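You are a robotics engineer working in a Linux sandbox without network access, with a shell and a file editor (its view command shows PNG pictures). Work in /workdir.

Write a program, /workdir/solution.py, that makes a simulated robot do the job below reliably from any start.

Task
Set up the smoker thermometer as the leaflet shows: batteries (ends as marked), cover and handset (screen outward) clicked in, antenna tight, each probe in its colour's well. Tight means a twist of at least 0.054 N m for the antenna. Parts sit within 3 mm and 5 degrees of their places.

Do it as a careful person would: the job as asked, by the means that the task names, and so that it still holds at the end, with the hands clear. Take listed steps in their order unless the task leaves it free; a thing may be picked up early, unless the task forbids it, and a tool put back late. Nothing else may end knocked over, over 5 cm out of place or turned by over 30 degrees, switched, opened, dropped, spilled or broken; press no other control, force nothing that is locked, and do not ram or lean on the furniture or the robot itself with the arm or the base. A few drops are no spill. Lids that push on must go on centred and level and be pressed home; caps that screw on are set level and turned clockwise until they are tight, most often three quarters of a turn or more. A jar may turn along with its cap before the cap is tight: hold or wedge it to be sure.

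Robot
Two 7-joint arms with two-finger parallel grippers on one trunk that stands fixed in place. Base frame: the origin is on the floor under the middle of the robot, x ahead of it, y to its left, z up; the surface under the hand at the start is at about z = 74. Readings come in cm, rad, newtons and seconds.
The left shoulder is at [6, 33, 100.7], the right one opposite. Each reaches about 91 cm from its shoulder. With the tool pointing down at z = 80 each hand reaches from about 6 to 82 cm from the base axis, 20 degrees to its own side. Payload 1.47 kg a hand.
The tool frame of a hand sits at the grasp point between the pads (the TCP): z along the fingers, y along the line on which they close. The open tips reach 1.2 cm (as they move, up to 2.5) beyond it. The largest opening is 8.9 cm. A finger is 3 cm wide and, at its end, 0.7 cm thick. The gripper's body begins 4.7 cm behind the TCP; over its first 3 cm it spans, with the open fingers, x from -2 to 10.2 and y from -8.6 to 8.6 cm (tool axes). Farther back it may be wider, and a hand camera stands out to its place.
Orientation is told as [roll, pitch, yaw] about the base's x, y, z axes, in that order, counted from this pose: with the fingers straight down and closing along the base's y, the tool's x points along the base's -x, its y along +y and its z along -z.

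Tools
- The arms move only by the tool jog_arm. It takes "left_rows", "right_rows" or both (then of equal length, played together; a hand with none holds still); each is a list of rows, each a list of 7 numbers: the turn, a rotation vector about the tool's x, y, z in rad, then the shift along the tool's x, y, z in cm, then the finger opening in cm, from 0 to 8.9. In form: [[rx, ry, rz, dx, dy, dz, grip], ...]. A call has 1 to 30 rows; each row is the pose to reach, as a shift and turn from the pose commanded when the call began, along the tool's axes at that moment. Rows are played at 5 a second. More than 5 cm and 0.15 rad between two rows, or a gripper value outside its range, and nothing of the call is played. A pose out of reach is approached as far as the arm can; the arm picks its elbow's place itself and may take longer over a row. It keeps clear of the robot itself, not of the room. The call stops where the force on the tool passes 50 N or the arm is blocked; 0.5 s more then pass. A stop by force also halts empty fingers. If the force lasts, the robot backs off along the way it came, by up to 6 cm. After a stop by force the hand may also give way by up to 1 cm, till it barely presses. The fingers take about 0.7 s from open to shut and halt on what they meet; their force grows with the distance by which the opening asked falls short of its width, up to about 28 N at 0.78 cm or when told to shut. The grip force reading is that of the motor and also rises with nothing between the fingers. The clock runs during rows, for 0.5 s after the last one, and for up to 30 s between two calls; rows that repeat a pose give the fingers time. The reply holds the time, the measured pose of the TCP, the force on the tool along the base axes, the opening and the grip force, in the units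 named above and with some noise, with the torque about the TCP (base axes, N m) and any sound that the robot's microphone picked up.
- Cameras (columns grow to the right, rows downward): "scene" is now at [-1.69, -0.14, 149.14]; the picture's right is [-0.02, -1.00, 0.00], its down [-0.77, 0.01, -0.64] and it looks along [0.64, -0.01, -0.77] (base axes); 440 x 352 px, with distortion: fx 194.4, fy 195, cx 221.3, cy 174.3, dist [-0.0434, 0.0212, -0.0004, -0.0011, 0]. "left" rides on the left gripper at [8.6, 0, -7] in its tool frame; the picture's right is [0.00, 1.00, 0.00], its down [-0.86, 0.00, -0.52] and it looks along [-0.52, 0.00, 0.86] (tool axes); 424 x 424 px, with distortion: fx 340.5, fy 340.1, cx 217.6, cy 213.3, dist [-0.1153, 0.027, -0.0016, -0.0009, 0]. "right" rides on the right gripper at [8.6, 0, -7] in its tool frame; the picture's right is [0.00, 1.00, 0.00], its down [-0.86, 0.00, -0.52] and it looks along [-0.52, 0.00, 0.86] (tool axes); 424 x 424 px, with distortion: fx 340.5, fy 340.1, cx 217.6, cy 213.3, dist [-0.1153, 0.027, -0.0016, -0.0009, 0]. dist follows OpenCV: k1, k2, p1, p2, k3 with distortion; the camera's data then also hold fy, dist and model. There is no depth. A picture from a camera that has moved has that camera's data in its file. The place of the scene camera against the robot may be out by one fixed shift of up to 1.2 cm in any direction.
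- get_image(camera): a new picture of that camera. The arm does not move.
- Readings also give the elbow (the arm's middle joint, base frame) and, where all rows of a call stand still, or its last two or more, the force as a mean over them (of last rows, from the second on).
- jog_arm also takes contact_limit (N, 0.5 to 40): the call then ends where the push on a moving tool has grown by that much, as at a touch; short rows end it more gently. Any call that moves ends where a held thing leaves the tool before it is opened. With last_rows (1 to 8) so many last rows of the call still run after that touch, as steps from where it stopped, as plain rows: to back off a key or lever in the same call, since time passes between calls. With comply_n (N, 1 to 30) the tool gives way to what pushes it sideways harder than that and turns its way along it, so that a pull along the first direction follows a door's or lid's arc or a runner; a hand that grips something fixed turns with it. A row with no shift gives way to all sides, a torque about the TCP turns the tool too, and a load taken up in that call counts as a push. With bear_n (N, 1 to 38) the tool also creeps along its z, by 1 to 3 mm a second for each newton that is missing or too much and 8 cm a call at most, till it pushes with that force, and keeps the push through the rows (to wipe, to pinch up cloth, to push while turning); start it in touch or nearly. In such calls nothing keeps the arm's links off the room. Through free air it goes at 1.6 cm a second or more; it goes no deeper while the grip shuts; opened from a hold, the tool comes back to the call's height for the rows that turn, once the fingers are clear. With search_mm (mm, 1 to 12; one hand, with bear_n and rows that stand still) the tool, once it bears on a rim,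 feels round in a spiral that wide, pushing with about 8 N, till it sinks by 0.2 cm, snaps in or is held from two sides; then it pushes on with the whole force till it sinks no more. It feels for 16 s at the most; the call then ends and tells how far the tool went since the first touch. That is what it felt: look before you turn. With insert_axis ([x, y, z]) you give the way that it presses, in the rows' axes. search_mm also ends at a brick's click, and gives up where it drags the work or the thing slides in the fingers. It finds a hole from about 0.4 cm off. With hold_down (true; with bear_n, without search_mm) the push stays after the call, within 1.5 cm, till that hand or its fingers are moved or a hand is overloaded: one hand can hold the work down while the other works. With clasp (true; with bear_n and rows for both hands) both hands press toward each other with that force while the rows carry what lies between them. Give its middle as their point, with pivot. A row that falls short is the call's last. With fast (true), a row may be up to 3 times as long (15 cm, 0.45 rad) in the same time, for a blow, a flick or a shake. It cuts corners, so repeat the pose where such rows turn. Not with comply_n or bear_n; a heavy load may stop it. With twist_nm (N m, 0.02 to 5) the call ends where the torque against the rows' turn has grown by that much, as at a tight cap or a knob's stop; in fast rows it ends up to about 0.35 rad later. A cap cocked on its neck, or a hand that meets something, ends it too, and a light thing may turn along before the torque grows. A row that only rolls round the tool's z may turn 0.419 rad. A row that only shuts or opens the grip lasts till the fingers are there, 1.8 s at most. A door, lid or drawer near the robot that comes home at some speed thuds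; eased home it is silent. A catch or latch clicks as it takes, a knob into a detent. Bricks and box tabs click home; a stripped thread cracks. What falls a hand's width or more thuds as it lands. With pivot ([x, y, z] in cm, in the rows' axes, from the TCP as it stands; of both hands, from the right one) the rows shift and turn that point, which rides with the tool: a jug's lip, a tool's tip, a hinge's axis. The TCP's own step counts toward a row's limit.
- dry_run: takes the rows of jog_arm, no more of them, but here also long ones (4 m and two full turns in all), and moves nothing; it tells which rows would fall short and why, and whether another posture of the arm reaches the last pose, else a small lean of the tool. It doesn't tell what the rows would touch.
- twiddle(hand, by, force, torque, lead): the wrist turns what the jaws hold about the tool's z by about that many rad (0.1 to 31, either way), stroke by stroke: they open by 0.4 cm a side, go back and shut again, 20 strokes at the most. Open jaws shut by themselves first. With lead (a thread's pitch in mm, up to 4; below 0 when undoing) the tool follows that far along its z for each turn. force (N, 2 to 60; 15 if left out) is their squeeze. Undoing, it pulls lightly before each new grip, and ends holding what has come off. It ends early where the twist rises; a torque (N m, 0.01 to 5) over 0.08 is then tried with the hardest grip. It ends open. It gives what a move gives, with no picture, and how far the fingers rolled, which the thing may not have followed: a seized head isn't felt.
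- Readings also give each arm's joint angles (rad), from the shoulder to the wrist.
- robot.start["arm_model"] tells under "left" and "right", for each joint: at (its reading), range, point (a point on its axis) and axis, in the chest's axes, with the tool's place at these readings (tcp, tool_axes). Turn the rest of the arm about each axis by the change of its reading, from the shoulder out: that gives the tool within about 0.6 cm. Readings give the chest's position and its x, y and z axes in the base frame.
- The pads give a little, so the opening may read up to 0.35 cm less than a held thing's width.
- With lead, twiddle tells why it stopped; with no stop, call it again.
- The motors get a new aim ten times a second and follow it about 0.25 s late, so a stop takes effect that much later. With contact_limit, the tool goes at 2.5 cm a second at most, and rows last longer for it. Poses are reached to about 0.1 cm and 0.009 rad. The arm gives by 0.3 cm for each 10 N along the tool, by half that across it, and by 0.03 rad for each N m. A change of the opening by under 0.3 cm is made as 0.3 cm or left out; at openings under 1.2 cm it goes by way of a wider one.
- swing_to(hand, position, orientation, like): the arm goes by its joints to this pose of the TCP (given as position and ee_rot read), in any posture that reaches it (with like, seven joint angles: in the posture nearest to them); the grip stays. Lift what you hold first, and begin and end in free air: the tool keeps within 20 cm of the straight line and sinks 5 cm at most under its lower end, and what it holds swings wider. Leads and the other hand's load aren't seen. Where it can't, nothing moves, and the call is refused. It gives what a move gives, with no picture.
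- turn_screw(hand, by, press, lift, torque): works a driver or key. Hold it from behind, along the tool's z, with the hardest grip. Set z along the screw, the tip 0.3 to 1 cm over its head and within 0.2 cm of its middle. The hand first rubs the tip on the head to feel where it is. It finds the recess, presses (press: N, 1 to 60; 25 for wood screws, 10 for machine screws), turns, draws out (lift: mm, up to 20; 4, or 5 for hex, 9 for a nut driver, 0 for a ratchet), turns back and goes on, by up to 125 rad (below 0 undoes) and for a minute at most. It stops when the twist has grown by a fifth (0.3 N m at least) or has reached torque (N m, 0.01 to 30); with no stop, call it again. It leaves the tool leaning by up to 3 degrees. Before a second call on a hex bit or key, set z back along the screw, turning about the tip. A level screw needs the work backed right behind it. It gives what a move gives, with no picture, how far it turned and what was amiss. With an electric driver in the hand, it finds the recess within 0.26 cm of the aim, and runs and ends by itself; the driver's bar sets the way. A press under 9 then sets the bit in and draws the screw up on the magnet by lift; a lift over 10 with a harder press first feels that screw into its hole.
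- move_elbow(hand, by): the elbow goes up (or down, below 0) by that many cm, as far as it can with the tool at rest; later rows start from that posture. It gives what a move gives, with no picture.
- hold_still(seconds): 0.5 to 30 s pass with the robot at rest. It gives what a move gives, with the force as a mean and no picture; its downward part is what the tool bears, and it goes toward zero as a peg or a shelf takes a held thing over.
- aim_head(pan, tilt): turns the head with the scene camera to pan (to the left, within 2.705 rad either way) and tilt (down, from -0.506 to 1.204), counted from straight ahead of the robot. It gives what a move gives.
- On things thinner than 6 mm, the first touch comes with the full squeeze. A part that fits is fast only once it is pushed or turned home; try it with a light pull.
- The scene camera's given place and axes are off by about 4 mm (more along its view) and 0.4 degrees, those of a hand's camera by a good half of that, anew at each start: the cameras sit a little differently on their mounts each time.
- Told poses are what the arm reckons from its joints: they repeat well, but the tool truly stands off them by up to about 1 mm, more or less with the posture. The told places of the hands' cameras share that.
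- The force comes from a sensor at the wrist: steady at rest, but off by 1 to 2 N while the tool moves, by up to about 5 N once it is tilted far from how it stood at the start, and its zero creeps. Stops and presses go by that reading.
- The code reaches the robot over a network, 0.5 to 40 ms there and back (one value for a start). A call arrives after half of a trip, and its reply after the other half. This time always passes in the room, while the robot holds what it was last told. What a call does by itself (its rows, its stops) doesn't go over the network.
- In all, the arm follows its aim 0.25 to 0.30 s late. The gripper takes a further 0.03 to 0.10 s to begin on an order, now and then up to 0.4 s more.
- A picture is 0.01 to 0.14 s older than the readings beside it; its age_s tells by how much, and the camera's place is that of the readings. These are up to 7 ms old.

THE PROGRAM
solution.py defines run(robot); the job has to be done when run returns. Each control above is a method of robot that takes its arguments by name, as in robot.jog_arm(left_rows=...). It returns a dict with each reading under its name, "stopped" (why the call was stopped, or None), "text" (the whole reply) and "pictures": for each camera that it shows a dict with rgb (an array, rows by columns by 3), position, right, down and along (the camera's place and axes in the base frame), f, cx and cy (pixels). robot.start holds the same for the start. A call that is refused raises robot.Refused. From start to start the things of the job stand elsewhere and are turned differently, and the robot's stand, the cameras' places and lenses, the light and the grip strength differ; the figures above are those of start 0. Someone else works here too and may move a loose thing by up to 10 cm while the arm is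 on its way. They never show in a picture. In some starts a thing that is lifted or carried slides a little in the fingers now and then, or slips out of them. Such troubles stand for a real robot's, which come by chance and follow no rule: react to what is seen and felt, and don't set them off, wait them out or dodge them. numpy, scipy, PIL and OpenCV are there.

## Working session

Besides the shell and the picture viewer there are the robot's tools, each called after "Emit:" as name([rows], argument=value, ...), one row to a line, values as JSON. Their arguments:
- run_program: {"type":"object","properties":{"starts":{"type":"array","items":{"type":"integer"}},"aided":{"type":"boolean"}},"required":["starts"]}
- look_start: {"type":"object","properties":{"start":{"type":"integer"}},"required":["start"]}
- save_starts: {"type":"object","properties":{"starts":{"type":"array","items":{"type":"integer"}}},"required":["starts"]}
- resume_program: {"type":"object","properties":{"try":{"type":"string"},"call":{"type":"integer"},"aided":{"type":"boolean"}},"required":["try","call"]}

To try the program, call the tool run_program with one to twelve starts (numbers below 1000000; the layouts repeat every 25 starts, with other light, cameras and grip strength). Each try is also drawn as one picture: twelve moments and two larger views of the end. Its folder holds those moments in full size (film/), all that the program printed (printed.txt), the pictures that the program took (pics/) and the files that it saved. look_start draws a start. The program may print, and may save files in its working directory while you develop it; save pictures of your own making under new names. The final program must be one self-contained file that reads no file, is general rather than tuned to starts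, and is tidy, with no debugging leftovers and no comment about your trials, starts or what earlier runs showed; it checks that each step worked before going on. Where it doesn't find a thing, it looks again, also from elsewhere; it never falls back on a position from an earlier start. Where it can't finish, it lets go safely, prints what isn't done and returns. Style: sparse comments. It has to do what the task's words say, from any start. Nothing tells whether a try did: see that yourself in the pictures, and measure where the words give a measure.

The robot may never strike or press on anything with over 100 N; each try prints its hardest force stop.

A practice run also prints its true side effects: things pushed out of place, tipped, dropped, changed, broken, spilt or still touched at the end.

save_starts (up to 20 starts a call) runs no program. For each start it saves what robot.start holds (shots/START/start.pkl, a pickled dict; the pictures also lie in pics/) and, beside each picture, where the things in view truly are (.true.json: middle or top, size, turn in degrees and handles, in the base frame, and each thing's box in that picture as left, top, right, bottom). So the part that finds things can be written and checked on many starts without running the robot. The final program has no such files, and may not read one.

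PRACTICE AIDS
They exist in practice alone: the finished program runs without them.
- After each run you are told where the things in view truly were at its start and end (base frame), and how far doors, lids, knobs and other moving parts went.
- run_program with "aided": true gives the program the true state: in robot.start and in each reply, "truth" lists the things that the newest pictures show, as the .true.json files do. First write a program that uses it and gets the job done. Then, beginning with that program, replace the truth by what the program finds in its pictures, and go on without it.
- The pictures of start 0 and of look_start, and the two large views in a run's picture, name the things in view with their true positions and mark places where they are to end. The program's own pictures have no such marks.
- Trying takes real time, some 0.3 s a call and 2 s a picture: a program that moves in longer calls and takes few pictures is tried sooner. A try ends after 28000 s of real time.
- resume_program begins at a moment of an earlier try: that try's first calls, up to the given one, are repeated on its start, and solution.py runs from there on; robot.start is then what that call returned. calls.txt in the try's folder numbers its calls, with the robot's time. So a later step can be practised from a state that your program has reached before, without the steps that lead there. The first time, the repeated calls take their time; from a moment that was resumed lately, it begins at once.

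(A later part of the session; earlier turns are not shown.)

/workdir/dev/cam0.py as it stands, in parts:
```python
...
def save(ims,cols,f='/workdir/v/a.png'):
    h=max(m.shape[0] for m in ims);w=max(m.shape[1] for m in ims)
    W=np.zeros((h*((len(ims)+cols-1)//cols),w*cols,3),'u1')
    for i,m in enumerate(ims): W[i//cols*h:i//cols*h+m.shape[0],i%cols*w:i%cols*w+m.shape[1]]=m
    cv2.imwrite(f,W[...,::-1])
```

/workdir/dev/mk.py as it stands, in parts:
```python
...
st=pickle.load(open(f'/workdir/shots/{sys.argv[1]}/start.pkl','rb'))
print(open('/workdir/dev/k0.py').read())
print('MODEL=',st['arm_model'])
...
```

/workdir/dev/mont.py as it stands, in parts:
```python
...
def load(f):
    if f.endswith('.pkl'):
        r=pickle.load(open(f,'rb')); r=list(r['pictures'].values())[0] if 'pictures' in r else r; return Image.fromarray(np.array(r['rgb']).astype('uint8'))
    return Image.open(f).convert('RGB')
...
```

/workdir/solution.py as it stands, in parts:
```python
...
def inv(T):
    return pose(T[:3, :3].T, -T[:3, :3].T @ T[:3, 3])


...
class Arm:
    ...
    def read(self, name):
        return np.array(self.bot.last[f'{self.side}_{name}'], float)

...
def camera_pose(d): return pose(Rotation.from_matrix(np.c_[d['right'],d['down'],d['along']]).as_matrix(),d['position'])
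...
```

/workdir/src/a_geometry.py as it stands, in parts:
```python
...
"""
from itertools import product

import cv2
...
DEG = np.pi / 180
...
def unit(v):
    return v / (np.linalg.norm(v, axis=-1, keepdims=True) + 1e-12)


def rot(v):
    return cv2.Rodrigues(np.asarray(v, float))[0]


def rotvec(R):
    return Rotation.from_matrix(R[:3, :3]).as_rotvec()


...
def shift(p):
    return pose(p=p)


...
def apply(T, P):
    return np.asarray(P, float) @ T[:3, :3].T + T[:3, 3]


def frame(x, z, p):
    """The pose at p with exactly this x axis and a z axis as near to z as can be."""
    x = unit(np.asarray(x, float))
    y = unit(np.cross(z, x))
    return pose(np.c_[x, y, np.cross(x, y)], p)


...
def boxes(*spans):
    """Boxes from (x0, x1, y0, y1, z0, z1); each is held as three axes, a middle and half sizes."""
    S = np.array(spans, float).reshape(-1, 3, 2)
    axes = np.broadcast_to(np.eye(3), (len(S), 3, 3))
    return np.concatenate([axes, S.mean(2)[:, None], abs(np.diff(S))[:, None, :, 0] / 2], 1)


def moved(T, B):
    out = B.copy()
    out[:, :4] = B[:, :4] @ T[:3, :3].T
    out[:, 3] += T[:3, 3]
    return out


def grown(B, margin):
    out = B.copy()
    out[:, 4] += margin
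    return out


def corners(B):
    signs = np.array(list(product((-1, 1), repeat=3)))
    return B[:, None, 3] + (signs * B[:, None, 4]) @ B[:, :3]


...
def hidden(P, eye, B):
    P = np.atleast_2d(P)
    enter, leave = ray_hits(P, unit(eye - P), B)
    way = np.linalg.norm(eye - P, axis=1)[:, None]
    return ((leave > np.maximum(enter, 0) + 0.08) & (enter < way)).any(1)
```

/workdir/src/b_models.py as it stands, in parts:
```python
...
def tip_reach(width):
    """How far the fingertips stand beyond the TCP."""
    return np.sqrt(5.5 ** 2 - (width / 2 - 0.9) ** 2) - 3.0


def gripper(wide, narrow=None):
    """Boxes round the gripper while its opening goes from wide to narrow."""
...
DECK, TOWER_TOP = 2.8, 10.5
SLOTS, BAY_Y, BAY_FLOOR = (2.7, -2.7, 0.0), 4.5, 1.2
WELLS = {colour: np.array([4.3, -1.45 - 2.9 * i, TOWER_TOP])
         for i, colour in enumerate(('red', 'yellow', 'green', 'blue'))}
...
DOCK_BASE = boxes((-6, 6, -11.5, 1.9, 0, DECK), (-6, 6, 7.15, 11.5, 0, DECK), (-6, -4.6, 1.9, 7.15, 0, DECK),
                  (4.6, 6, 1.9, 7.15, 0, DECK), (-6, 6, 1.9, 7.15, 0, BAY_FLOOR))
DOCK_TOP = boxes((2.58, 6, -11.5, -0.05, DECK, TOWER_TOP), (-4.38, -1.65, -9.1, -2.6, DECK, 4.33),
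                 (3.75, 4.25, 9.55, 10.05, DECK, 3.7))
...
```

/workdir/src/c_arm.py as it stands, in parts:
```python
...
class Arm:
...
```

```bash
cd /workdir && cat > dev/ml.py <<'EOF'
"""montage of logged pictures: ml.py cols scale run:name,name ..."""
import sys,pickle,glob,cv2,numpy as np
sys.path.insert(0,'/workdir/dev')
from cam0 import save
ims=[]
for a in sys.argv[3:]:
    r,_,names=a.partition(':')
    for f in sorted(glob.glob(f'/workdir/runs/*{r}/log.pkl')):
        for i,c in enumerate(pickle.load(open(f,'rb'))):
            if not names or c['name'] in names.split(',') or str(i) in names.split(','):
                m=cv2.resize(np.asarray(c['rgb']),None,fx=float(sys.argv[2]),fy=float(sys.argv[2]),interpolation=cv2.INTER_AREA if float(sys.argv[2])<1 else cv2.INTER_CUBIC).copy()
                cv2.putText(m,'%s %d %s'%(f.split('/')[-2][9:],i,c['name']),(3,12),0,.45,(0,255,255),1);ims.append(m)
save(ims,int(sys.argv[1]))
EOF
python3 dev/ml.py 6 .7 start102; python3 - <<'EOF'
import pickle,numpy as np
exec(open('/workdir/solution.py').read())
for c in pickle.load(open('/workdir/runs/022_start102/log.pkl','rb')):
    C=camera_pose(c);M=inv(c['T'])@C;M2=inv(c['aim'])@C
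    print(c['name'],c['side'][0],np.round(M[:3,3],2),np.round(M[:3,2],4),np.round(M2[:3,3],2),np.round(M2[:3,2],4))
EOF
```

```text
s0 l [ 8.55 -0.02 -7.03] [-0.5159 -0.0016  0.8567] [ 8.56 -0.09 -7.11] [-0.5159  0.0009  0.8566]
c0 l [ 8.48  0.08 -7.04] [-0.5187 -0.0023  0.855 ] [ 8.5   0.06 -7.02] [-5.17e-01 -6.00e-04  8.56e-01]
c1 l [ 8.59 -0.04 -7.06] [-0.5159  0.002   0.8566] [ 8.55 -0.1  -7.05] [-0.5142  0.0046  0.8577]
c2 l [ 8.6   0.02 -7.05] [-0.5191  0.0015  0.8547] [ 8.61  0.09 -7.12] [-5.174e-01 -3.000e-04  8.557e-01]
left l [ 8.53 -0.05 -7.05] [-0.5143 -0.001   0.8576] [ 8.54 -0.03 -7.12] [-5.115e-01 -6.000e-04  8.593e-01]
back l [ 8.56 -0.05 -7.03] [-0.5154 -0.0015  0.8569] [ 8.48 -0.06 -7.02] [-0.514  -0.0028  0.8578]
b0 l [ 8.64  0.03 -7.05] [-0.518   0.0012  0.8554] [ 8.63  0.02 -7.01] [-0.5197  0.0014  0.8543]
b1 l [ 8.62 -0.06 -7.05] [-5.159e-01  7.000e-04  8.566e-01] [ 8.66 -0.06 -6.99] [-0.5185  0.0012  0.8551]
b2 l [ 8.59  0.03 -7.07] [-0.5185  0.0013  0.8551] [ 8.59 -0.06 -7.09] [-0.5172  0.0046  0.8559]
cover l [ 8.55 -0.02 -7.08] [-0.5148 -0.0025  0.8573] [ 8.51 -0.03 -7.07] [-0.5148 -0.0026  0.8573]
antenna l [ 8.61  0.04 -7.08] [-0.5195  0.0019  0.8544] [ 8.62  0.05 -7.09] [-0.5182  0.0019  0.8552]
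c3 r [ 8.63 -0.04 -7.09] [-0.5184 -0.0022  0.8551] [ 8.59 -0.01 -7.07] [-0.5184 -0.0049  0.8551]
c4 r [ 8.55  0.09 -7.08] [-0.5154  0.0022  0.8569] [ 8.48  0.07 -7.05] [-0.5171  0.0032  0.8559]
c5 r [ 8.51 -0.08 -7.08] [-0.5187  0.0009  0.8549] [ 8.54 -0.05 -7.08] [-0.5204  0.0037  0.8539]
right r [ 8.65  0.04 -7.02] [-0.5147 -0.0018  0.8574] [ 8.6   0.03 -6.99] [-5.162e-01  3.000e-04  8.564e-01]
handset r [ 8.6   0.07 -7.04] [-5.140e-01  5.000e-04  8.578e-01] [ 8.61  0.1  -7.03] [-0.514  -0.0012  0.8578]
rack r [ 8.5  -0.08 -7.08] [-0.5192  0.0011  0.8546] [ 8.5  -0.07 -7.03] [-5.192e-01  5.000e-04  8.546e-01]
```

View /workdir/v/a.png

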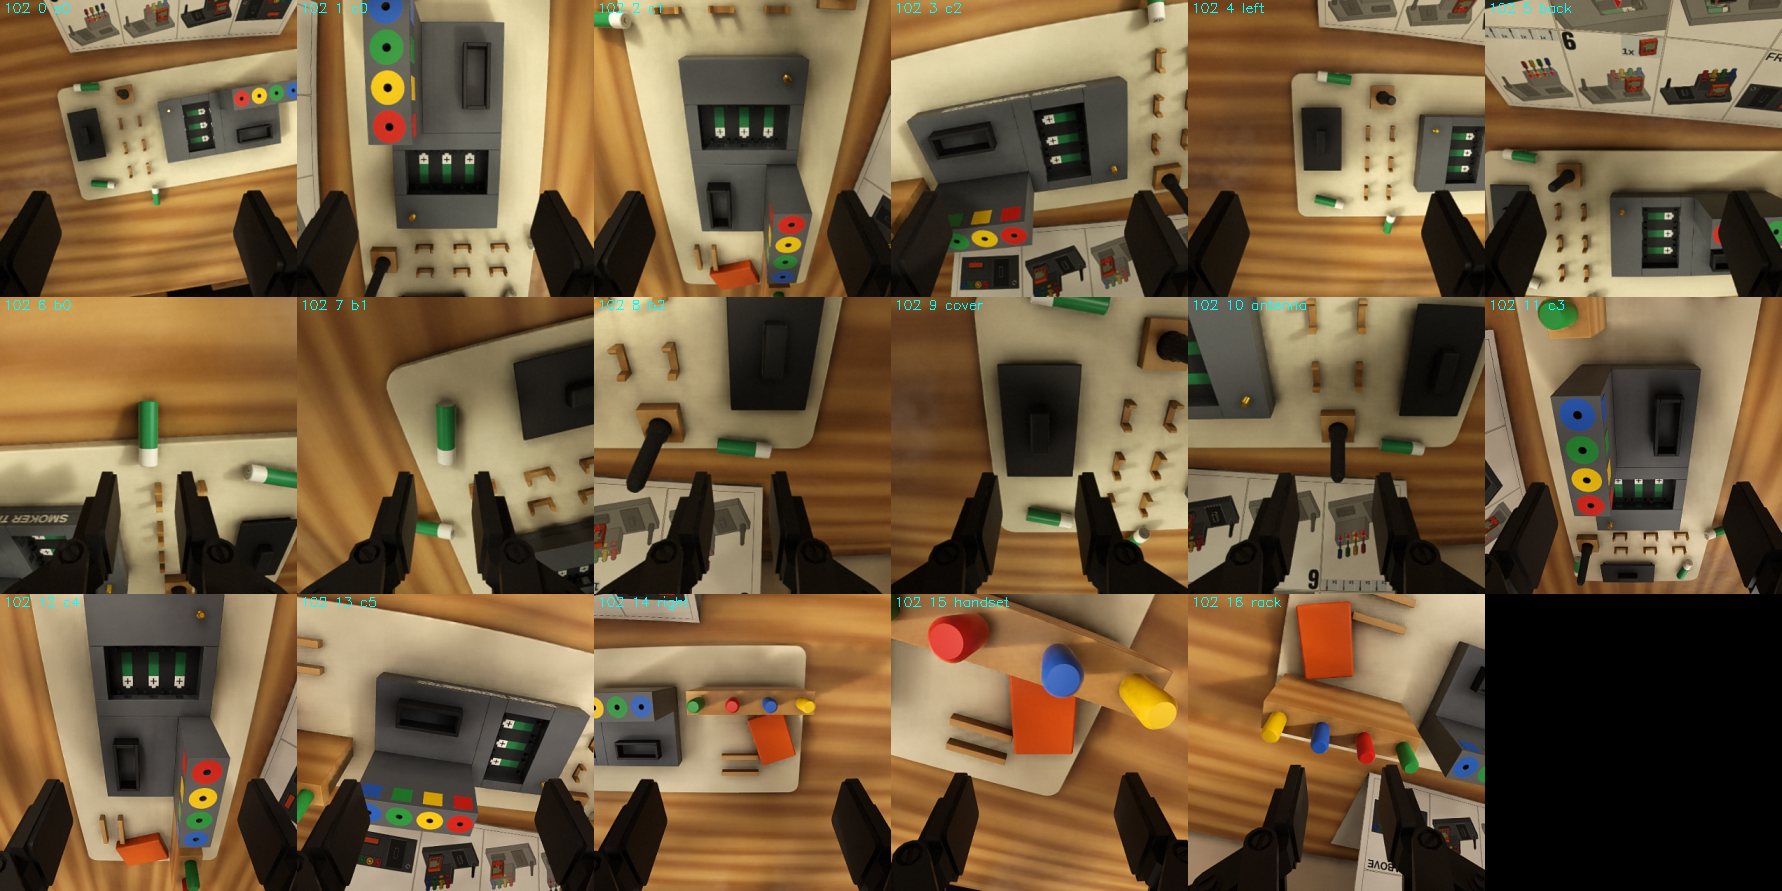

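Emit:
run_program(starts=[101,103,104,105,106,107,108,109,110,111,112,113], aided=true)

```text
start 101: the program ran to its end; ended at 81 s after 45 calls; force stops 0; side effects: none; picture: runs/023_start101/film.png
truly, at the start (base frame, cm): red probe middle [63.7, -26.0, 81.6], turned -90.0 degrees; yellow probe middle [63.7, -34.0, 81.6], turned -90.0 degrees; green probe middle [63.7, -22.0, 81.6], turned -90.0 degrees; blue probe middle [63.7, -30.0, 81.6], turned -90.0 degrees; battery middle [40.6, 5.4, 74.7], turned -72.0 degrees; battery middle [77.9, 27.7, 74.7], turned -42.0 degrees; battery middle [75.1, -5.4, 74.7], turned -92.0 degrees; battery cover middle [51.9, 22.4, 76.3], turned -23.0 degrees; antenna middle [67.7, 12.0, 79.1], turned -90.0 degrees; handset middle [57.0, -34.5, 76.1], turned 95.0 degrees; thermometer dock middle [59.2, -5.5, 80.4], turned -90.0 degrees
truly, at the end (base frame, cm): red probe middle [63.7, -26.0, 81.6], turned -90.0 degrees; yellow probe middle [63.7, -34.0, 81.6], turned -90.0 degrees; green probe middle [63.7, -22.0, 81.6], turned -90.0 degrees; blue probe middle [63.7, -30.0, 81.6], turned -90.0 degrees; battery middle [40.6, 5.4, 74.7], turned -72.0 degrees; battery middle [77.9, 27.7, 74.7], turned -42.0 degrees; battery middle [75.1, -5.4, 74.7], turned -92.0 degrees; battery cover middle [51.9, 22.4, 76.3], turned -23.0 degrees; antenna middle [67.7, 12.0, 79.1], turned -90.0 degrees; handset middle [57.0, -34.5, 76.1], turned 95.0 degrees; thermometer dock middle [59.2, -5.5, 80.4], turned -90.0 degrees; cream prep board middle [59.2, -5.5, 79.2], turned -90.0 degrees; thermometer leaflet middle [85.1, -13.2, 87.3], turned -93.0 degrees

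start 103: the program ran to its end; ended at 70 s after 42 calls; force stops 0; side effects: none; picture: runs/023_start103/film.png
truly, at the start (base frame, cm): red probe middle [68.7, -16.0, 81.6], turned -90.0 degrees; yellow probe middle [68.7, -24.0, 81.6], turned -90.0 degrees; green probe middle [68.7, -12.0, 81.6], turned -90.0 degrees; blue probe middle [68.7, -20.0, 81.6], turned -90.0 degrees; battery middle [59.0, 28.4, 75.9], turned -143.0 degrees; battery middle [52.8, 29.6, 75.9], turned 28.0 degrees; battery middle [74.9, 13.0, 75.9], turned -158.0 degrees; battery cover middle [71.2, 30.1, 76.3], turned -166.0 degrees; antenna middle [72.7, 22.0, 79.1], turned -90.0 degrees; handset middle [54.2, -25.1, 76.1], turned -116.0 degrees
truly, at the end (base frame, cm): red probe middle [68.7, -16.0, 81.6], turned -90.0 degrees; yellow probe middle [68.7, -24.0, 81.6], turned -90.0 degrees; green probe middle [68.7, -12.0, 81.6], turned -90.0 degrees; blue probe middle [68.7, -20.0, 81.6], turned -90.0 degrees; battery middle [59.0, 28.4, 75.9], turned -143.0 degrees; battery middle [52.8, 29.6, 75.9], turned 28.0 degrees; battery middle [74.9, 13.0, 75.9], turned -158.0 degrees; battery cover middle [71.2, 30.1, 76.3], turned -166.0 degrees; antenna middle [72.7, 22.0, 79.1], turned -90.0 degrees; handset middle [54.2, -25.1, 76.1], turned -116.0 degrees; thermometer dock middle [64.2, 4.5, 80.4], turned -90.0 degrees; cream prep board middle [64.2, 4.5, 79.2], turned -90.0 degrees; thermometer leaflet middle [90.9, 9.5, 87.3], turned -95.0 degrees

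start 104: the program ran to its end; ended at 67 s after 42 calls; force stops 0; side effects: none; picture: runs/023_start104/film.png
truly, at the start (base frame, cm): red probe middle [63.7, -11.0, 81.6], turned -90.0 degrees; yellow probe middle [63.7, -19.0, 81.6], turned -90.0 degrees; green probe middle [63.7, -7.0, 81.6], turned -90.0 degrees; blue probe middle [63.7, -15.0, 81.6], turned -90.0 degrees; battery middle [43.9, 29.4, 74.7], turned 65.0 degrees; battery middle [52.7, 31.8, 75.9], turned 74.0 degrees; battery middle [70.1, 23.4, 75.9], turned 179.0 degrees; battery cover middle [66.7, 34.7, 76.3], turned -115.0 degrees; antenna middle [67.7, 27.0, 79.1], turned -90.0 degrees; handset middle [48.8, 0.3, 76.1], turned -83.0 degrees; thermometer dock middle [59.2, 9.5, 80.4], turned -90.0 degrees; cream prep board middle [59.2, 9.5, 79.2], turned -90.0 degrees
truly, at the end (base frame, cm): red probe middle [63.7, -11.0, 81.6], turned -90.0 degrees; yellow probe middle [63.7, -19.0, 81.6], turned -90.0 degrees; green probe middle [63.7, -7.0, 81.6], turned -90.0 degrees; blue probe middle [63.7, -15.0, 81.6], turned -90.0 degrees; battery middle [43.9, 29.4, 74.7], turned 65.0 degrees; battery middle [52.7, 31.8, 75.9], turned 74.0 degrees; battery middle [70.1, 23.4, 75.9], turned 179.0 degrees; battery cover middle [66.7, 34.7, 76.3], turned -115.0 degrees; antenna middle [67.7, 27.0, 79.1], turned -90.0 degrees; handset middle [48.8, 0.3, 76.1], turned -83.0 degrees; thermometer dock middle [59.2, 9.5, 80.4], turned -90.0 degrees; cream prep board middle [59.2, 9.5, 79.2], turned -90.0 degrees; thermometer leaflet middle [86.3, 11.4, 87.3], turned -86.0 degrees

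start 105: the program ran to its end; ended at 71 s after 43 calls; force stops 0; side effects: none; picture: runs/023_start105/film.png
truly, at the start (base frame, cm): battery middle [62.2, 11.2, 76.3], turned 92.0 degrees; battery middle [52.7, 15.5, 75.9], turned 93.0 degrees; battery middle [74.3, 6.6, 75.9], turned 35.0 degrees; battery cover middle [75.0, 25.3, 75.7], turned -173.0 degrees; antenna middle [72.7, 12.0, 79.1], turned -90.0 degrees; handset middle [63.1, -27.1, 76.1], turned 6.0 degrees; thermometer dock middle [64.2, -5.5, 80.4], turned -90.0 degrees; cream prep board middle [64.2, -5.5, 79.2], turned -90.0 degrees
truly, at the end (base frame, cm): red probe middle [68.7, -26.0, 81.6], turned -90.0 degrees; yellow probe middle [68.7, -34.0, 81.6], turned -90.0 degrees; green probe middle [68.7, -22.0, 81.6], turned -90.0 degrees; blue probe middle [68.7, -30.0, 81.6], turned -90.0 degrees; battery middle [62.2, 11.2, 76.3], turned 92.0 degrees; battery middle [52.7, 15.5, 75.9], turned 93.0 degrees; battery middle [74.3, 6.6, 75.9], turned 35.0 degrees; battery cover middle [75.0, 25.3, 75.7], turned -173.0 degrees; antenna middle [72.7, 12.0, 79.1], turned -90.0 degrees; handset middle [63.1, -27.1, 76.1], turned 6.0 degrees; thermometer dock middle [64.2, -5.5, 80.4], turned -90.0 degrees; cream prep board middle [64.2, -5.5, 79.2], turned -90.0 degrees; thermometer leaflet middle [91.3, -6.0, 87.3], turned -91.0 degrees

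start 106: the program ran to its end; ended at 69 s after 42 calls; force stops 0; side effects: none; picture: runs/023_start106/film.png
truly, at the start (base frame, cm): green probe middle [68.7, -17.0, 81.6], turned -90.0 degrees; battery middle [59.3, 22.1, 75.9], turned 69.0 degrees; battery middle [57.0, 29.9, 75.9], turned 130.0 degrees; battery middle [74.3, 1.6, 75.9], turned 177.0 degrees; battery cover middle [75.1, 31.2, 75.7], turned -77.0 degrees; antenna middle [72.7, 17.0, 79.1], turned -90.0 degrees; handset middle [60.4, -15.2, 76.1], turned -85.0 degrees
truly, at the end (base frame, cm): red probe middle [68.7, -21.0, 81.6], turned -90.0 degrees; yellow probe middle [68.7, -29.0, 81.6], turned -90.0 degrees; green probe middle [68.7, -17.0, 81.6], turned -90.0 degrees; blue probe middle [68.7, -25.0, 81.6], turned -90.0 degrees; battery middle [59.3, 22.1, 75.9], turned 69.0 degrees; battery middle [57.0, 29.9, 75.9], turned 130.0 degrees; battery middle [74.3, 1.6, 75.9], turned 177.0 degrees; battery cover middle [75.1, 31.2, 75.7], turned -77.0 degrees; antenna middle [72.7, 17.0, 79.1], turned -90.0 degrees; handset middle [60.4, -15.2, 76.1], turned -85.0 degrees; thermometer dock middle [64.2, -0.5, 80.4], turned -90.0 degrees; cream prep board middle [64.2, -0.5, 79.2], turned -90.0 degrees; thermometer leaflet middle [91.5, 3.9, 87.3], turned -89.0 degrees

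start 107: the program ran to its end; ended at 64 s after 40 calls; force stops 0; side effects: none; picture: runs/023_start107/film.png
truly, at the start (base frame, cm): battery middle [52.4, 23.5, 75.9], turned -17.0 degrees; battery middle [62.1, 17.0, 76.3], turned 90.0 degrees; battery middle [65.2, 18.2, 75.9], turned 102.0 degrees; battery cover middle [65.0, 29.2, 75.8], turned -6.0 degrees; antenna middle [72.7, 17.0, 79.1], turned -90.0 degrees; handset middle [55.9, -27.7, 76.1], turned -107.0 degrees
truly, at the end (base frame, cm): red probe middle [68.7, -21.0, 81.6], turned -90.0 degrees; yellow probe middle [68.7, -29.0, 81.6], turned -90.0 degrees; green probe middle [68.7, -17.0, 81.6], turned -90.0 degrees; blue probe middle [68.7, -25.0, 81.6], turned -90.0 degrees; battery middle [52.4, 23.5, 75.9], turned -17.0 degrees; battery middle [62.1, 17.0, 76.3], turned 90.0 degrees; battery middle [65.2, 18.2, 75.9], turned 102.0 degrees; battery cover middle [65.0, 29.2, 75.8], turned -6.0 degrees; antenna middle [72.7, 17.0, 79.1], turned -90.0 degrees; handset middle [55.9, -27.7, 76.1], turned -107.0 degrees; thermometer dock middle [64.2, -0.5, 80.4], turned -90.0 degrees; cream prep board middle [64.2, -0.5, 79.2], turned -90.0 degrees; thermometer leaflet middle [89.9, -7.9, 87.3], turned -96.0 degrees

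start 108: the program ran to its end; ended at 79 s after 42 calls; force stops 0; side effects: none; picture: runs/023_start108/film.png
truly, at the start (base frame, cm): blue probe middle [63.7, -30.0, 81.6], turned -90.0 degrees; battery middle [70.6, 21.5, 75.9], turned 154.0 degrees; battery middle [57.1, 12.0, 76.3], turned 90.0 degrees; battery middle [62.1, 12.0, 76.3], turned -90.0 degrees; battery cover middle [58.2, 22.4, 76.3], turned 83.0 degrees; antenna middle [67.7, 12.0, 79.1], turned -90.0 degrees; handset middle [46.0, -32.2, 75.8], turned 102.0 degrees; thermometer dock middle [59.2, -5.5, 80.4], turned -90.0 degrees; cream prep board middle [59.2, -5.5, 79.2], turned -90.0 degrees
truly, at the end (base frame, cm): red probe middle [63.7, -26.0, 81.6], turned -90.0 degrees; yellow probe middle [63.7, -34.0, 81.6], turned -90.0 degrees; green probe middle [63.7, -22.0, 81.6], turned -90.0 degrees; blue probe middle [63.7, -30.0, 81.6], turned -90.0 degrees; battery middle [70.6, 21.5, 75.9], turned 154.0 degrees; battery middle [57.1, 12.0, 76.3], turned 90.0 degrees; battery middle [62.1, 12.0, 76.3], turned -90.0 degrees; battery cover middle [58.2, 22.4, 76.3], turned 83.0 degrees; antenna middle [67.7, 12.0, 79.1], turned -90.0 degrees; handset middle [46.0, -32.2, 75.8], turned 102.0 degrees; thermometer dock middle [59.2, -5.5, 80.4], turned -90.0 degrees; cream prep board middle [59.2, -5.5, 79.2], turned -90.0 degrees; thermometer leaflet middle [86.2, -4.3, 87.3], turned -87.0 degrees

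start 109: the program ran to its end; ended at 72 s after 40 calls; force stops 0; side effects: none; picture: runs/023_start109/film.png
truly, at the start (base frame, cm): red probe middle [63.7, -21.0, 81.6], turned -90.0 degrees; yellow probe middle [63.7, -29.0, 81.6], turned -90.0 degrees; green probe middle [63.7, -17.0, 81.6], turned -90.0 degrees; blue probe middle [63.7, -25.0, 81.6], turned -90.0 degrees; battery middle [50.1, 24.0, 75.9], turned 97.0 degrees; battery middle [57.1, 17.0, 76.3], turned 90.0 degrees; battery middle [69.8, -3.1, 75.9], turned -87.0 degrees; battery cover middle [58.2, 28.9, 75.8], turned -178.0 degrees; antenna middle [67.7, 17.0, 79.1], turned -90.0 degrees; handset middle [46.4, -13.2, 75.9], turned 91.0 degrees; thermometer dock middle [59.2, -0.5, 80.4], turned -90.0 degrees; cream prep board middle [59.2, -0.5, 79.2], turned -90.0 degrees
truly, at the end (base frame, cm): red probe middle [63.7, -21.0, 81.6], turned -90.0 degrees; yellow probe middle [63.7, -29.0, 81.6], turned -90.0 degrees; green probe middle [63.7, -17.0, 81.6], turned -90.0 degrees; blue probe middle [63.7, -25.0, 81.6], turned -90.0 degrees; battery middle [50.1, 24.0, 75.9], turned 97.0 degrees; battery middle [57.1, 17.0, 76.3], turned 90.0 degrees; battery middle [69.8, -3.1, 75.9], turned -87.0 degrees; battery cover middle [58.2, 28.9, 75.8], turned -178.0 degrees; antenna middle [67.7, 17.0, 79.1], turned -90.0 degrees; handset middle [46.4, -13.2, 75.9], turned 91.0 degrees; thermometer dock middle [59.2, -0.5, 80.4], turned -90.0 degrees; cream prep board middle [59.2, -0.5, 79.2], turned -90.0 degrees; thermometer leaflet middle [85.8, 1.0, 87.3], turned -96.0 degrees

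start 110: the program ran to its end; ended at 67 s after 40 calls; force stops 0; side effects: none; picture: runs/023_start110/film.png
truly, at the start (base frame, cm): red probe middle [63.7, -26.0, 81.6], turned -90.0 degrees; yellow probe middle [63.7, -34.0, 81.6], turned -90.0 degrees; green probe middle [63.7, -22.0, 81.6], turned -90.0 degrees; blue probe middle [63.7, -30.0, 81.6], turned -90.0 degrees; battery middle [62.0, 21.5, 75.9], turned 107.0 degrees; battery middle [68.6, 24.1, 75.9], turned 164.0 degrees; battery middle [68.2, 18.8, 75.9], turned -14.0 degrees; battery cover middle [49.0, 21.0, 75.8], turned -94.0 degrees; antenna middle [67.7, 12.0, 79.1], turned -90.0 degrees; handset middle [48.8, -21.5, 76.1], turned 143.0 degrees
truly, at the end (base frame, cm): red probe middle [63.7, -26.0, 81.6], turned -90.0 degrees; yellow probe middle [63.7, -34.0, 81.6], turned -90.0 degrees; green probe middle [63.7, -22.0, 81.6], turned -90.0 degrees; blue probe middle [63.7, -30.0, 81.6], turned -90.0 degrees; battery middle [62.0, 21.5, 75.9], turned 107.0 degrees; battery middle [68.6, 24.1, 75.9], turned 164.0 degrees; battery middle [68.2, 18.8, 75.9], turned -14.0 degrees; battery cover middle [49.0, 21.0, 75.8], turned -94.0 degrees; antenna middle [67.7, 12.0, 79.1], turned -90.0 degrees; handset middle [48.8, -21.5, 76.1], turned 143.0 degrees; thermometer dock middle [59.2, -5.5, 80.4], turned -90.0 degrees; cream prep board middle [59.2, -5.5, 79.2], turned -90.0 degrees; thermometer leaflet middle [85.7, -5.8, 87.3], turned -85.0 degrees

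start 111: the program ran to its end; ended at 73 s after 44 calls; force stops 0; side effects: none; picture: runs/023_start111/film.png
truly, at the start (base frame, cm): red probe middle [63.7, -16.0, 81.6], turned -90.0 degrees; yellow probe middle [63.7, -24.0, 81.6], turned -90.0 degrees; green probe middle [63.7, -12.0, 81.6], turned -90.0 degrees; blue probe middle [63.7, -20.0, 81.6], turned -90.0 degrees; battery middle [48.3, 28.5, 75.9], turned -54.0 degrees; battery middle [57.1, 22.0, 76.3], turned 90.0 degrees; battery middle [69.3, 13.6, 75.9], turned 93.0 degrees; battery cover middle [68.6, 33.7, 75.8], turned -166.0 degrees; antenna middle [67.7, 22.0, 79.1], turned -90.0 degrees; handset middle [48.8, -0.8, 76.1], turned -4.0 degrees
truly, at the end (base frame, cm): red probe middle [63.7, -16.0, 81.6], turned -90.0 degrees; yellow probe middle [63.7, -24.0, 81.6], turned -90.0 degrees; green probe middle [63.7, -12.0, 81.6], turned -90.0 degrees; blue probe middle [63.7, -20.0, 81.6], turned -90.0 degrees; battery middle [48.3, 28.5, 75.9], turned -54.0 degrees; battery middle [57.1, 22.0, 76.3], turned 90.0 degrees; battery middle [69.3, 13.6, 75.9], turned 93.0 degrees; battery cover middle [68.6, 33.7, 75.8], turned -166.0 degrees; antenna middle [67.7, 22.0, 79.1], turned -90.0 degrees; handset middle [48.8, -0.8, 76.1], turned -4.0 degrees; thermometer dock middle [59.2, 4.5, 80.4], turned -90.0 degrees; cream prep board middle [59.2, 4.5, 79.2], turned -90.0 degrees; thermometer leaflet middle [84.0, -0.3, 87.3], turned -92.0 degrees

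start 112: the program ran to its end; ended at 83 s after 47 calls; force stops 0; side effects: none; picture: runs/023_start112/film.png
truly, at the start (base frame, cm): red probe middle [63.7, -11.0, 81.6], turned -90.0 degrees; yellow probe middle [63.7, -19.0, 81.6], turned -90.0 degrees; green probe middle [63.7, -7.0, 81.6], turned -90.0 degrees; blue probe middle [63.7, -15.0, 81.6], turned -90.0 degrees; battery middle [64.6, 37.7, 75.9], turned -88.0 degrees; battery middle [70.4, 34.6, 75.9], turned 116.0 degrees; battery middle [70.6, 8.2, 75.9], turned -95.0 degrees; battery cover middle [56.1, 40.6, 76.3], turned 124.0 degrees; antenna middle [67.7, 27.0, 79.1], turned -90.0 degrees; handset middle [47.3, 0.0, 76.1], turned 165.0 degrees; thermometer dock middle [59.2, 9.5, 80.4], turned -90.0 degrees; cream prep board middle [59.2, 9.5, 79.2], turned -90.0 degrees
truly, at the end (base frame, cm): red probe middle [63.7, -11.0, 81.6], turned -90.0 degrees; yellow probe middle [63.7, -19.0, 81.6], turned -90.0 degrees; green probe middle [63.7, -7.0, 81.6], turned -90.0 degrees; blue probe middle [63.7, -15.0, 81.6], turned -90.0 degrees; battery middle [64.6, 37.7, 75.9], turned -88.0 degrees; battery middle [70.4, 34.6, 75.9], turned 116.0 degrees; battery middle [70.6, 8.2, 75.9], turned -95.0 degrees; battery cover middle [56.1, 40.6, 76.3], turned 124.0 degrees; antenna middle [67.7, 27.0, 79.1], turned -90.0 degrees; handset middle [47.3, 0.0, 76.1], turned 165.0 degrees; thermometer dock middle [59.2, 9.5, 80.4], turned -90.0 degrees; cream prep board middle [59.2, 9.5, 79.2], turned -90.0 degrees; thermometer leaflet middle [86.2, 8.3, 87.3], turned -87.0 degrees

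start 113: the program ran to its end; ended at 79 s after 43 calls; force stops 0; side effects: none; picture: runs/023_start113/film.png
truly, at the start (base frame, cm): battery middle [49.7, 23.1, 75.9], turned -18.0 degrees; battery cover middle [52.2, 31.8, 76.3], turned 105.0 degrees; antenna middle [67.7, 22.0, 79.1], turned -90.0 degrees; handset middle [55.1, -20.2, 79.1], turned -147.0 degrees; thermometer dock middle [59.2, 4.5, 80.4], turned -90.0 degrees; cream prep board middle [59.2, 4.5, 79.2], turned -90.0 degrees
truly, at the end (base frame, cm): red probe middle [63.7, -16.0, 81.6], turned -90.0 degrees; yellow probe middle [63.7, -24.0, 81.6], turned -90.0 degrees; green probe middle [63.7, -12.0, 81.6], turned -90.0 degrees; blue probe middle [63.7, -20.0, 81.6], turned -90.0 degrees; battery middle [49.7, 23.1, 75.9], turned -18.0 degrees; battery middle [70.0, -4.6, 75.9], turned 145.0 degrees; battery cover middle [52.2, 31.8, 76.3], turned 105.0 degrees; antenna middle [67.7, 22.0, 79.1], turned -90.0 degrees; handset middle [55.1, -20.2, 79.1], turned -147.0 degrees; thermometer dock middle [59.2, 4.5, 80.4], turned -90.0 degrees; cream prep board middle [59.2, 4.5, 79.2], turned -90.0 degrees; thermometer leaflet middle [87.4, 2.7, 87.3], turned -90.0 degrees
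```

```bash
cd /workdir/src && python3 - <<'EOF'
p='a_geometry.py';s=open(p).read()
s=s.replace("from itertools import product\n","from collections import namedtuple\nfrom itertools import product\n")
open(p,'w').write(s)
EOF
cat > d_vision.py <<'EOF'


# ---------------------------------------------------------------- pictures

def camera_pose(data):
    axes = Rotation.from_matrix(np.c_[data['right'], data['down'], data['along']]).as_matrix()
    return pose(axes, data['position'])


class View:
    """A picture from a hand's camera."""

    def __init__(self, data, arm):
        self.arm, self.width = arm, arm.width
        self.tool = camera_pose(data) @ inv(arm.lens)
        self.raw = cv2.GaussianBlur(np.asarray(data['rgb'], np.float32), (0, 0), 0.6)
        self.size = np.array(self.raw.shape[1::-1])
        self.focal = np.array([data['f'], data.get('fy', data['f'])], float)
        self.centre = np.array([data['cx'], data['cy']], float)
        self.dist = np.array(data.get('dist', np.zeros(5)), float)

    @property
    def pose(self):
        return self.tool @ self.arm.camera

    @property
    def rgb(self):
        return self.raw * self.arm.gains.astype(np.float32)

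    def pixels(self, Q):
        """Pixels of points in the camera's frame."""
        xy = np.clip(Q[..., :2] / np.maximum(Q[..., 2:], 0.1), -1.3, 1.3)
        k1, k2, p1, p2, k3 = self.dist
        r2 = (xy ** 2).sum(-1, keepdims=True)
        bent = xy * (1 + r2 * (k1 + r2 * (k2 + r2 * k3)) + 2 * (xy @ [p2, p1])[..., None]) + r2 * [p2, p1]
        return self.centre + self.focal * bent

    def project(self, P):
        return self.pixels(apply(inv(self.pose), P))

    def within(self, uv, margin=4):
        return ((uv >= margin) & (uv < self.size - 1 - margin)).all(-1)

    def rays(self, uv):
        K = np.array([[self.focal[0], 0, self.centre[0]], [0, self.focal[1], self.centre[1]], [0, 0, 1]])
        xy = cv2.undistortPoints(np.asarray(uv, float).reshape(-1, 1, 2), K, self.dist)[:, 0]
        return unit(np.c_[xy, np.ones(len(xy))] @ self.pose[:3, :3].T)

    def at_height(self, uv, z):
        eye, rays = self.pose[:3, 3], self.rays(uv)
        return eye + rays * ((z - eye[2]) / np.minimum(rays[:, 2], -0.05))[:, None]

    def sees(self, P, blocks):
        blocks = np.vstack([blocks, moved(self.tool, fingers(self.width))])
        return self.within(self.project(P)) & ~hidden(P, self.pose[:3, 3], blocks)

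    def colours(self, P):
        return sample(self.rgb, self.project(P))

    def paint(self, B, grow=0):
        """The mask of the pixels that the boxes cover."""
        mask = np.zeros(self.raw.shape[:2], np.uint8)
        grid = np.array(list(product(np.linspace(-1, 1, 6), repeat=3)))
        for b in moved(inv(self.pose), B):
            Q = b[3] + (grid * b[4]) @ b[:3]
            Q = Q[Q[:, 2] > 1]
            if len(Q) > 2:
                cv2.fillConvexPoly(mask, cv2.convexHull(np.round(self.pixels(Q)).astype(np.int32)), 1)
        return cv2.dilate(mask, np.ones((2 * grow + 1,) * 2, np.uint8)) > 0


def sample(image, uv):
    uv = np.asarray(uv, np.float32)
    flat = uv.reshape(-1, uv.shape[-2], 2)
    out = cv2.remap(image, flat, None, cv2.INTER_LINEAR, borderMode=cv2.BORDER_REPLICATE)
    return out.reshape(uv.shape[:-1] + image.shape[2:])


# ---------------------------------------------------------------- fitting shapes to edges

def hull_edges(piece, C, focal):
    """Points on the outline of a convex piece with their tangents and outward directions."""
    Q = apply(C, piece.points)
    if Q[:, 2].min() < 1.5:
        return None
    flat = Q[:, :2] / Q[:, 2:] * focal
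    a = cv2.convexHull(flat.astype(np.float32), returnPoints=False)[:, 0]
    b = np.roll(a, -1)
    side = flat[b] - flat[a]
    length = np.linalg.norm(side, axis=1) + 1e-9
    ends = np.cumsum(length)
    n = int(np.clip(ends[-1] / piece.spacing, 10, 300))
    s = (np.arange(n) + 0.5) / n * ends[-1]
    before, k, after = (np.searchsorted(ends, (s + d) % ends[-1]) for d in (-2, 0, 2))
    keep = (unit(side[before]) * unit(side[after])).sum(1) > 0.7
    keep &= ~(piece.mute[a[k]] & piece.mute[b[k]])
    k, u = k[keep], 1 - ((ends[k] - s) / length[k])[keep]
    near, far = (1 - u) / Q[a[k], 2], u / Q[b[k], 2]
    tangent = piece.points[b[k]] - piece.points[a[k]]
    P = piece.points[a[k]] + tangent * (far / (near + far))[:, None]
    return np.stack([P, unit(tangent), unit(P - piece.points.mean(0))], 1), flat[a]


def band_edges(band, eye):
    """The same for the side of a cylinder round the z axis."""
    mid, half = np.arctan2(eye[1], eye[0]), np.arccos(min(band.radius / np.hypot(*eye[:2]), 1))
    rows = []
    for angle in (mid - half, mid + half):
        out = np.array([np.cos(angle), np.sin(angle), 0])
        rows += [(band.radius * out + z * Z, Z, out) for z in np.linspace(band.z0 + 0.3, band.z1 - 0.3, 10)]
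    for angle in mid + half * np.linspace(-0.45, 0.45, 5):
        out = np.array([np.cos(angle), np.sin(angle), 0])
        rows += [(band.radius * out + z * Z, np.cross(Z, out), s * Z) for z, s in ((band.z0, -1), (band.z1, 1))]
    return np.array(rows)


def outline(view, body, C, blocks):
    """The visible edge points of a body at C in the camera's frame, each with its piece's tone."""
    eye, edges, rings = inv(C)[:3, 3], [], []
    for piece in body.pieces:
        if isinstance(piece, Band):
            edges.append((piece, band_edges(piece, eye)))
        elif piece.normal is None or unit(eye - piece.points.mean(0)) @ piece.normal > 0.3:
            found = hull_edges(piece, C, view.focal)
            if found:
                edges.append((piece, found[0]))
                if piece.normal is None:
                    rings.append((piece, found[1]))
    rows = [np.zeros((0, 4, 3))]
    for piece, E in edges:
        Q = apply(C, E[:, 0])
        keep = view.within(view.pixels(Q))
        for other, ring in rings:
            if other is not piece and getattr(piece, 'normal', 0) is None and other.tone == piece.tone:
                side = unit(np.roll(ring, -1, 0) - ring)
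                d = (Q[:, :2] / Q[:, 2:] * view.focal)[:, None] - ring
                keep &= (side[:, 0] * d[..., 1] - side[:, 1] * d[..., 0]).min(1) < -2
        tone = np.broadcast_to(unit(np.array(TONES[piece.tone], float)), (len(E), 1, 3))
        rows.append(np.concatenate([E, tone], 1)[keep])
    E = np.concatenate(rows)
    return E[~hidden(E[:, 0], eye, np.vstack([body.blocks, moved(inv(C), blocks)]))] if len(E) else E


def trace(view, image, E, C, reach):
    """Looks across each edge point for the step in colour: its pixel, the normal and the strength."""
    uv, along, out = (view.pixels(apply(C, E[:, 0] + 0.01 * d)) for d in (0, E[:, 1], E[:, 2]))
    tangent = unit(along - uv)
    normal = tangent[:, ::-1] * [1, -1]
    normal *= np.sign((normal * (out - uv)).sum(1))[:, None]
    s = np.arange(-reach - 1, reach + 1.01, 0.5)
    line = uv[:, None] + s[:, None] * normal[:, None]
    profile = sum(sample(image, line + k * tangent[:, None]) for k in (-1.5, 0, 1.5)) / 3
    profile = (profile * E[:, None, 3]).sum(2)
    drop = profile[:, :-2] - profile[:, 2:]
    drop = (drop[:, :-2] + 2 * drop[:, 1:-1] + drop[:, 2:]) / 4
    s = s[2:-2]
    i = np.argmax((drop * (1 - 0.4 * (s / reach) ** 2))[:, 1:-1], 1) + 1
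    k = np.arange(len(i))
    i = np.clip(i - 1 + np.argmax([drop[k, i + d] for d in (-1, 0, 1)], 0), 1, len(s) - 2)
    a, b, c = (drop[k, i + d] for d in (-1, 0, 1))
    offset = s[i] + 0.25 * (a - c) / np.minimum(a - 2 * b + c, -1e-6)
    found = (b >= a) & (b >= c) & (b > 3)
    return uv + np.where(found, offset, 0)[:, None] * normal, normal, np.minimum(b / 12, 1) * found


def align(targets, place, spread, reaches):
    """Finds the parameters x for which the bodies' outlines lie on the pictures' edges.

    A target is a view, a body and what may hide it; place(x) gives each body in its camera's frame.
    Returns x and, for each target, how many points were looked for and how many were met."""
    spread = np.asarray(spread, float)
    x = np.zeros(len(spread))
    images = [view.rgb for view, _, _ in targets]
    covers = [moved(inv(view.pose), blocks) for view, _, blocks in targets]
    for reach in reaches:
        marks = []
        for (view, body, _), image, blocks, C in zip(targets, images, covers, place(x)):
            E = outline(view, body, C, blocks)
            marks.append((view, E[:, 0], *trace(view, image, E, C, reach)) if len(E) else None)
        if not any(marks):
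            return x, np.zeros((len(targets), 2))

        def misses(x):
            return np.concatenate([((m[0].pixels(apply(C, m[1])) - m[2]) * m[3]).sum(1)
                                   for m, C in zip(marks, place(x)) if m])

        strength = np.concatenate([m[4] for m in marks if m])
        r = misses(x)
        J = np.stack([(misses(x + 1e-3 * d) - r) / 1e-3 for d in np.diag(spread)], 1)
        y = np.zeros(len(x))
        for scale in np.geomspace(reach / 2, max(reach / 6, 0.45), 6):
            w = strength / (1 + ((r + J @ y) / scale) ** 2)
            y = np.linalg.solve(J.T @ (J * w[:, None]) + np.eye(len(x)), -J.T @ (w * r) - x / spread)
        x = x + y * spread
    met = iter((abs(r + J @ y) < 1.1) & (strength > 0))
    return x, np.array([(len(m[1]), sum(next(met) for _ in m[1])) if m else (0, 0) for m in marks], float)


def nudged(T, x, pivot):
    return pivot @ pose(rot(x[3:6]), x[:3]) @ inv(pivot) @ T


def fit(views, body, T, spread, blocks, reaches=(8, 5, 3, 2), pivot=None):
    """Refines a body's pose. The spread tells how far it may shift and turn in the pivot's frame."""
    pivot = shift(T[:3, 3]) if pivot is None else pivot
    targets = [(v, body, np.vstack([blocks, moved(v.tool, fingers(v.width))])) for v in views]
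    cameras = [inv(v.pose) for v in views]
    x, counts = align(targets, lambda x: [C @ nudged(T, x, pivot) for C in cameras], spread, reaches)
    return nudged(T, x, pivot), counts


def agreement(counts, least=12):
    """The share of the outline that was met."""
    looked, met = np.reshape(counts, (-1, 2)).sum(0)
    return met / max(looked, least)
EOF
cat >> b_models.py <<'EOF'

# Directions in RGB along which a piece stands out from its surroundings.
TONES = {'dark': (-1, -1, -1), 'black': (-1, -0.4, 0), 'light': (1, 1, 1), 'paper': (0, 0.3, 1),
         'red': (1, -0.6, -0.4), 'yellow': (1, 0.7, -1), 'green': (-0.6, 1, -0.4), 'blue': (-0.7, -0.1, 1),
         'orange': (0.6, -1, 0.3)}

Piece = namedtuple('Piece', 'points tone normal mute spacing')
Band = namedtuple('Band', 'radius z0 z1 tone')
Body = namedtuple('Body', 'pieces blocks')


def solid(points, tone, mute=None, spacing=6):
    """A convex piece; edges between muted points are left out."""
    points = np.array(points, float).reshape(-1, 3)
    return Piece(points, tone, None, mute(points) if mute else np.zeros(len(points), bool), spacing)


def block(span, tone, mute=None, spacing=6):
    return solid(corners(boxes(span)), tone, mute, spacing)


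def patch(points, tone, normal=Z):
    return solid(points, tone)._replace(normal=normal)


def ring(radius, middle, n=24):
    angles = np.arange(n) * 2 * np.pi / n
    return middle + radius * np.c_[np.cos(angles), np.sin(angles), 0 * angles]


def oblong(x0, x1, y0, y1, z):
    return [(x, y, z) for x in (x0, x1) for y in (y0, y1)]


def dock_body(bay_open=True):
    pieces = [block((-6, 6, -11.5, 11.5, 0.3, DECK), 'dark', lambda P: P[:, 2] < 1, 12),
              block((2.58, 6, -11.5, -0.05, DECK, TOWER_TOP), 'dark', None, 12)]
    for colour, well in WELLS.items():
        square = [(2.58, well[1] + y, z) for y in (-0.93, 0.93) for z in (8.49, 10.16)]
        pieces += [patch(ring(1.26, well), colour), patch(square, colour, -X)]
    if bay_open:
        pieces += [patch(oblong(x - 0.53, x + 0.53, 2.8, 6.3, BAY_FLOOR), 'light') for x in SLOTS]
        pieces.append(patch(oblong(-4.6, 4.6, 1.9, 7.15, DECK), 'dark'))
    return Body(pieces, np.vstack([DOCK_BASE, DOCK_TOP]))


def fingers(width):
    return grown(gripper(width)[6:], 0.2)


def finger_body(width):
    tip, pieces = tip_reach(width), []
    for s in (-1, 1):
        y = s * width / 2
        pieces += [block((-1.6, 1.6, y, y + s * 0.7, tip - 1.3, tip), 'black', None, 8),
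                   block((-1.6, 1.6, y, y + s * 1.3, tip - 4.3, tip - 1.3), 'black', lambda P: P[:, 2] < tip - 4, 8)]
    return Body(pieces, boxes())
EOF
cd /workdir && cat > dev/lib.py <<'EOF'
import pickle,glob,sys,time,types
sys.path.insert(0,'/workdir/dev')
for f in sorted(glob.glob('/workdir/src/[a-y]_*.py')): exec(compile(open(f).read(),f,'exec'))
from cam0 import save
np.set_printoptions(suppress=True,linewidth=170,precision=3)
LENS=pose(np.c_[Y,np.cross([-.517,0,.856],Y),unit(np.array([-.517,0,.856]))],[8.6,0,-7]);LENS[:3,1]=unit(LENS[:3,1])
class FakeArm:
    camera=Arm.camera
    def __init__(s,side): s.side=side;s.lens=LENS;s.mount=np.zeros(6);s.gains=np.ones(3);s.width=8.9
def load(run,src='cam'):
    log=pickle.load(open(glob.glob(f'/workdir/runs/*{run}/log.pkl')[-1],'rb'));arms={k:FakeArm(k) for k in('left','right')};V={}
    for i,c in enumerate(log):
        a=arms[c['side']];a.width=c['width'];v=View(c,a);v.truth=c.get('truth');v.name=c['name'];v.data=c
        if src!='cam': v.tool=c[src]
        V[c['name']]=V[i]=v
    return V,arms
def true_dock(V):
    for v in V.values():
        for t in v.truth:
            if t['name']=='thermometer dock': return pose(rot((t['yaw']+90)*DEG*Z),[*t['centre'][:2],75.2])
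def overlay(v,items,scale=2,crop=None,gamma=.65):
    m=cv2.resize((255*(np.clip(v.rgb,0,255)/255.)**gamma).astype('u1'),None,fx=scale,fy=scale,interpolation=cv2.INTER_CUBIC)
    for body,T,blocks in items:
        C=inv(v.pose)@T;E=outline(v,body,C,moved(inv(v.pose),blocks))
        if not len(E): continue
        uv=v.pixels(apply(C,E[:,0]));tg,n,w=trace(v,v.rgb,E,C,2)
        for p,e,k in zip(uv,np.linalg.norm(tg-uv,axis=1),w): cv2.circle(m,tuple(((p+.5)*scale*4-2).astype(int)),5,(255,0,255) if k==0 else (0,255,255) if e<.6 else (0,0,255),-1,cv2.LINE_AA,2)
    if crop is not None:
        c,r=crop;c=np.clip(c,r,424-r);m=m[int((c[1]-r)*scale):int((c[1]+r)*scale),int((c[0]-r)*scale):int((c[0]+r)*scale)].copy()
    return m
RUNS=[f.split('/')[-2][3:] for f in sorted(glob.glob('/workdir/runs/02[2-4]*/log.pkl'))]
EOF
cat > dev/t1.py <<'EOF'
from lib import *
def calib(views,arm,T,fing=False):
    body=dock_body();m0=arm.mount.copy();pv=shift(T[:3,3])
    tg=[(v,body,moved(v.tool,fingers(v.width))) for v in views]+([(v,finger_body(v.width),boxes()) for v in views] if fing else [])
    def place(x):
        m=m0+x[6:];C=inv(arm.lens@pose(rot(m[3:]),m[:3]));D=nudged(T,x,pv)
        return [C@inv(v.tool)@D for v in views]+([C]*len(views) if fing else [])
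    x,c=align(tg,place,[1,1,1,.003,.003,.05,.4,.4,.6,.006,.006,.006],(12,8,5,3,2,2));arm.mount=m0+x[6:]
    return nudged(T,x,pv),c
if __name__=='__main__':
  for src in('cam','T','aim'):
    out=[];ag=[];err=[]
    for run in RUNS:
        V,arms=load(run,src);D=true_dock(V)
        for side,names in(('left','s0 c0 c1 c2 back'),('right','c3 c4 c5')):
            vs=[V[n] for n in names.split() if n in V];T,c=calib(vs,arms[side],D);ag.append(agreement(c));err.append(np.r_[T[:3,3]-D[:3,3],rotvec(T)])
            for v in vs:
                if v.name[0]=='c': out.append(fit([v],dock_body(),T,[1,1,.01,1e-4,1e-4,.05],boxes(),(3,2))[0][:2,3]-T[:2,3])
    print(src,'per-view xy sd',np.std(out,0),'agree',np.mean(ag).round(3),np.min(ag).round(2),'err mean',np.mean(err,0),'sd',np.std(err,0))
  V,arms=load(RUNS[2]);D=true_dock(V);T,c=calib([V[n] for n in 's0 c0 c1 c2 back'.split()],arms['left'],D)
  save([overlay(V[n],[(dock_body(),T,moved(V[n].tool,fingers(V[n].width))),(finger_body(V[n].width),V[n].tool,boxes())]) for n in('c0','c2','b0','back')],2)
EOF
cd dev && time python3 t1.py
```

```text
cam per-view xy sd [0.01 0.01] agree 0.967 0.93 err mean [ 0.01   0.02   0.006 -0.002 -0.001 -0.   ] sd [0.061 0.089 0.193 0.001 0.001 0.004]
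T per-view xy sd [0.011 0.012] agree 0.963 0.88 err mean [-0.004  0.025 -0.049 -0.002 -0.    -0.   ] sd [0.036 0.063 0.149 0.001 0.001 0.003]
aim per-view xy sd [0.023 0.032] agree 0.931 0.77 err mean [-0.007  0.03  -0.023 -0.003 -0.    -0.002] sd [0.044 0.071 0.203 0.002 0.001 0.006]
real	0m16.136s
user	0m16.052s
sys	0m0.220s
```

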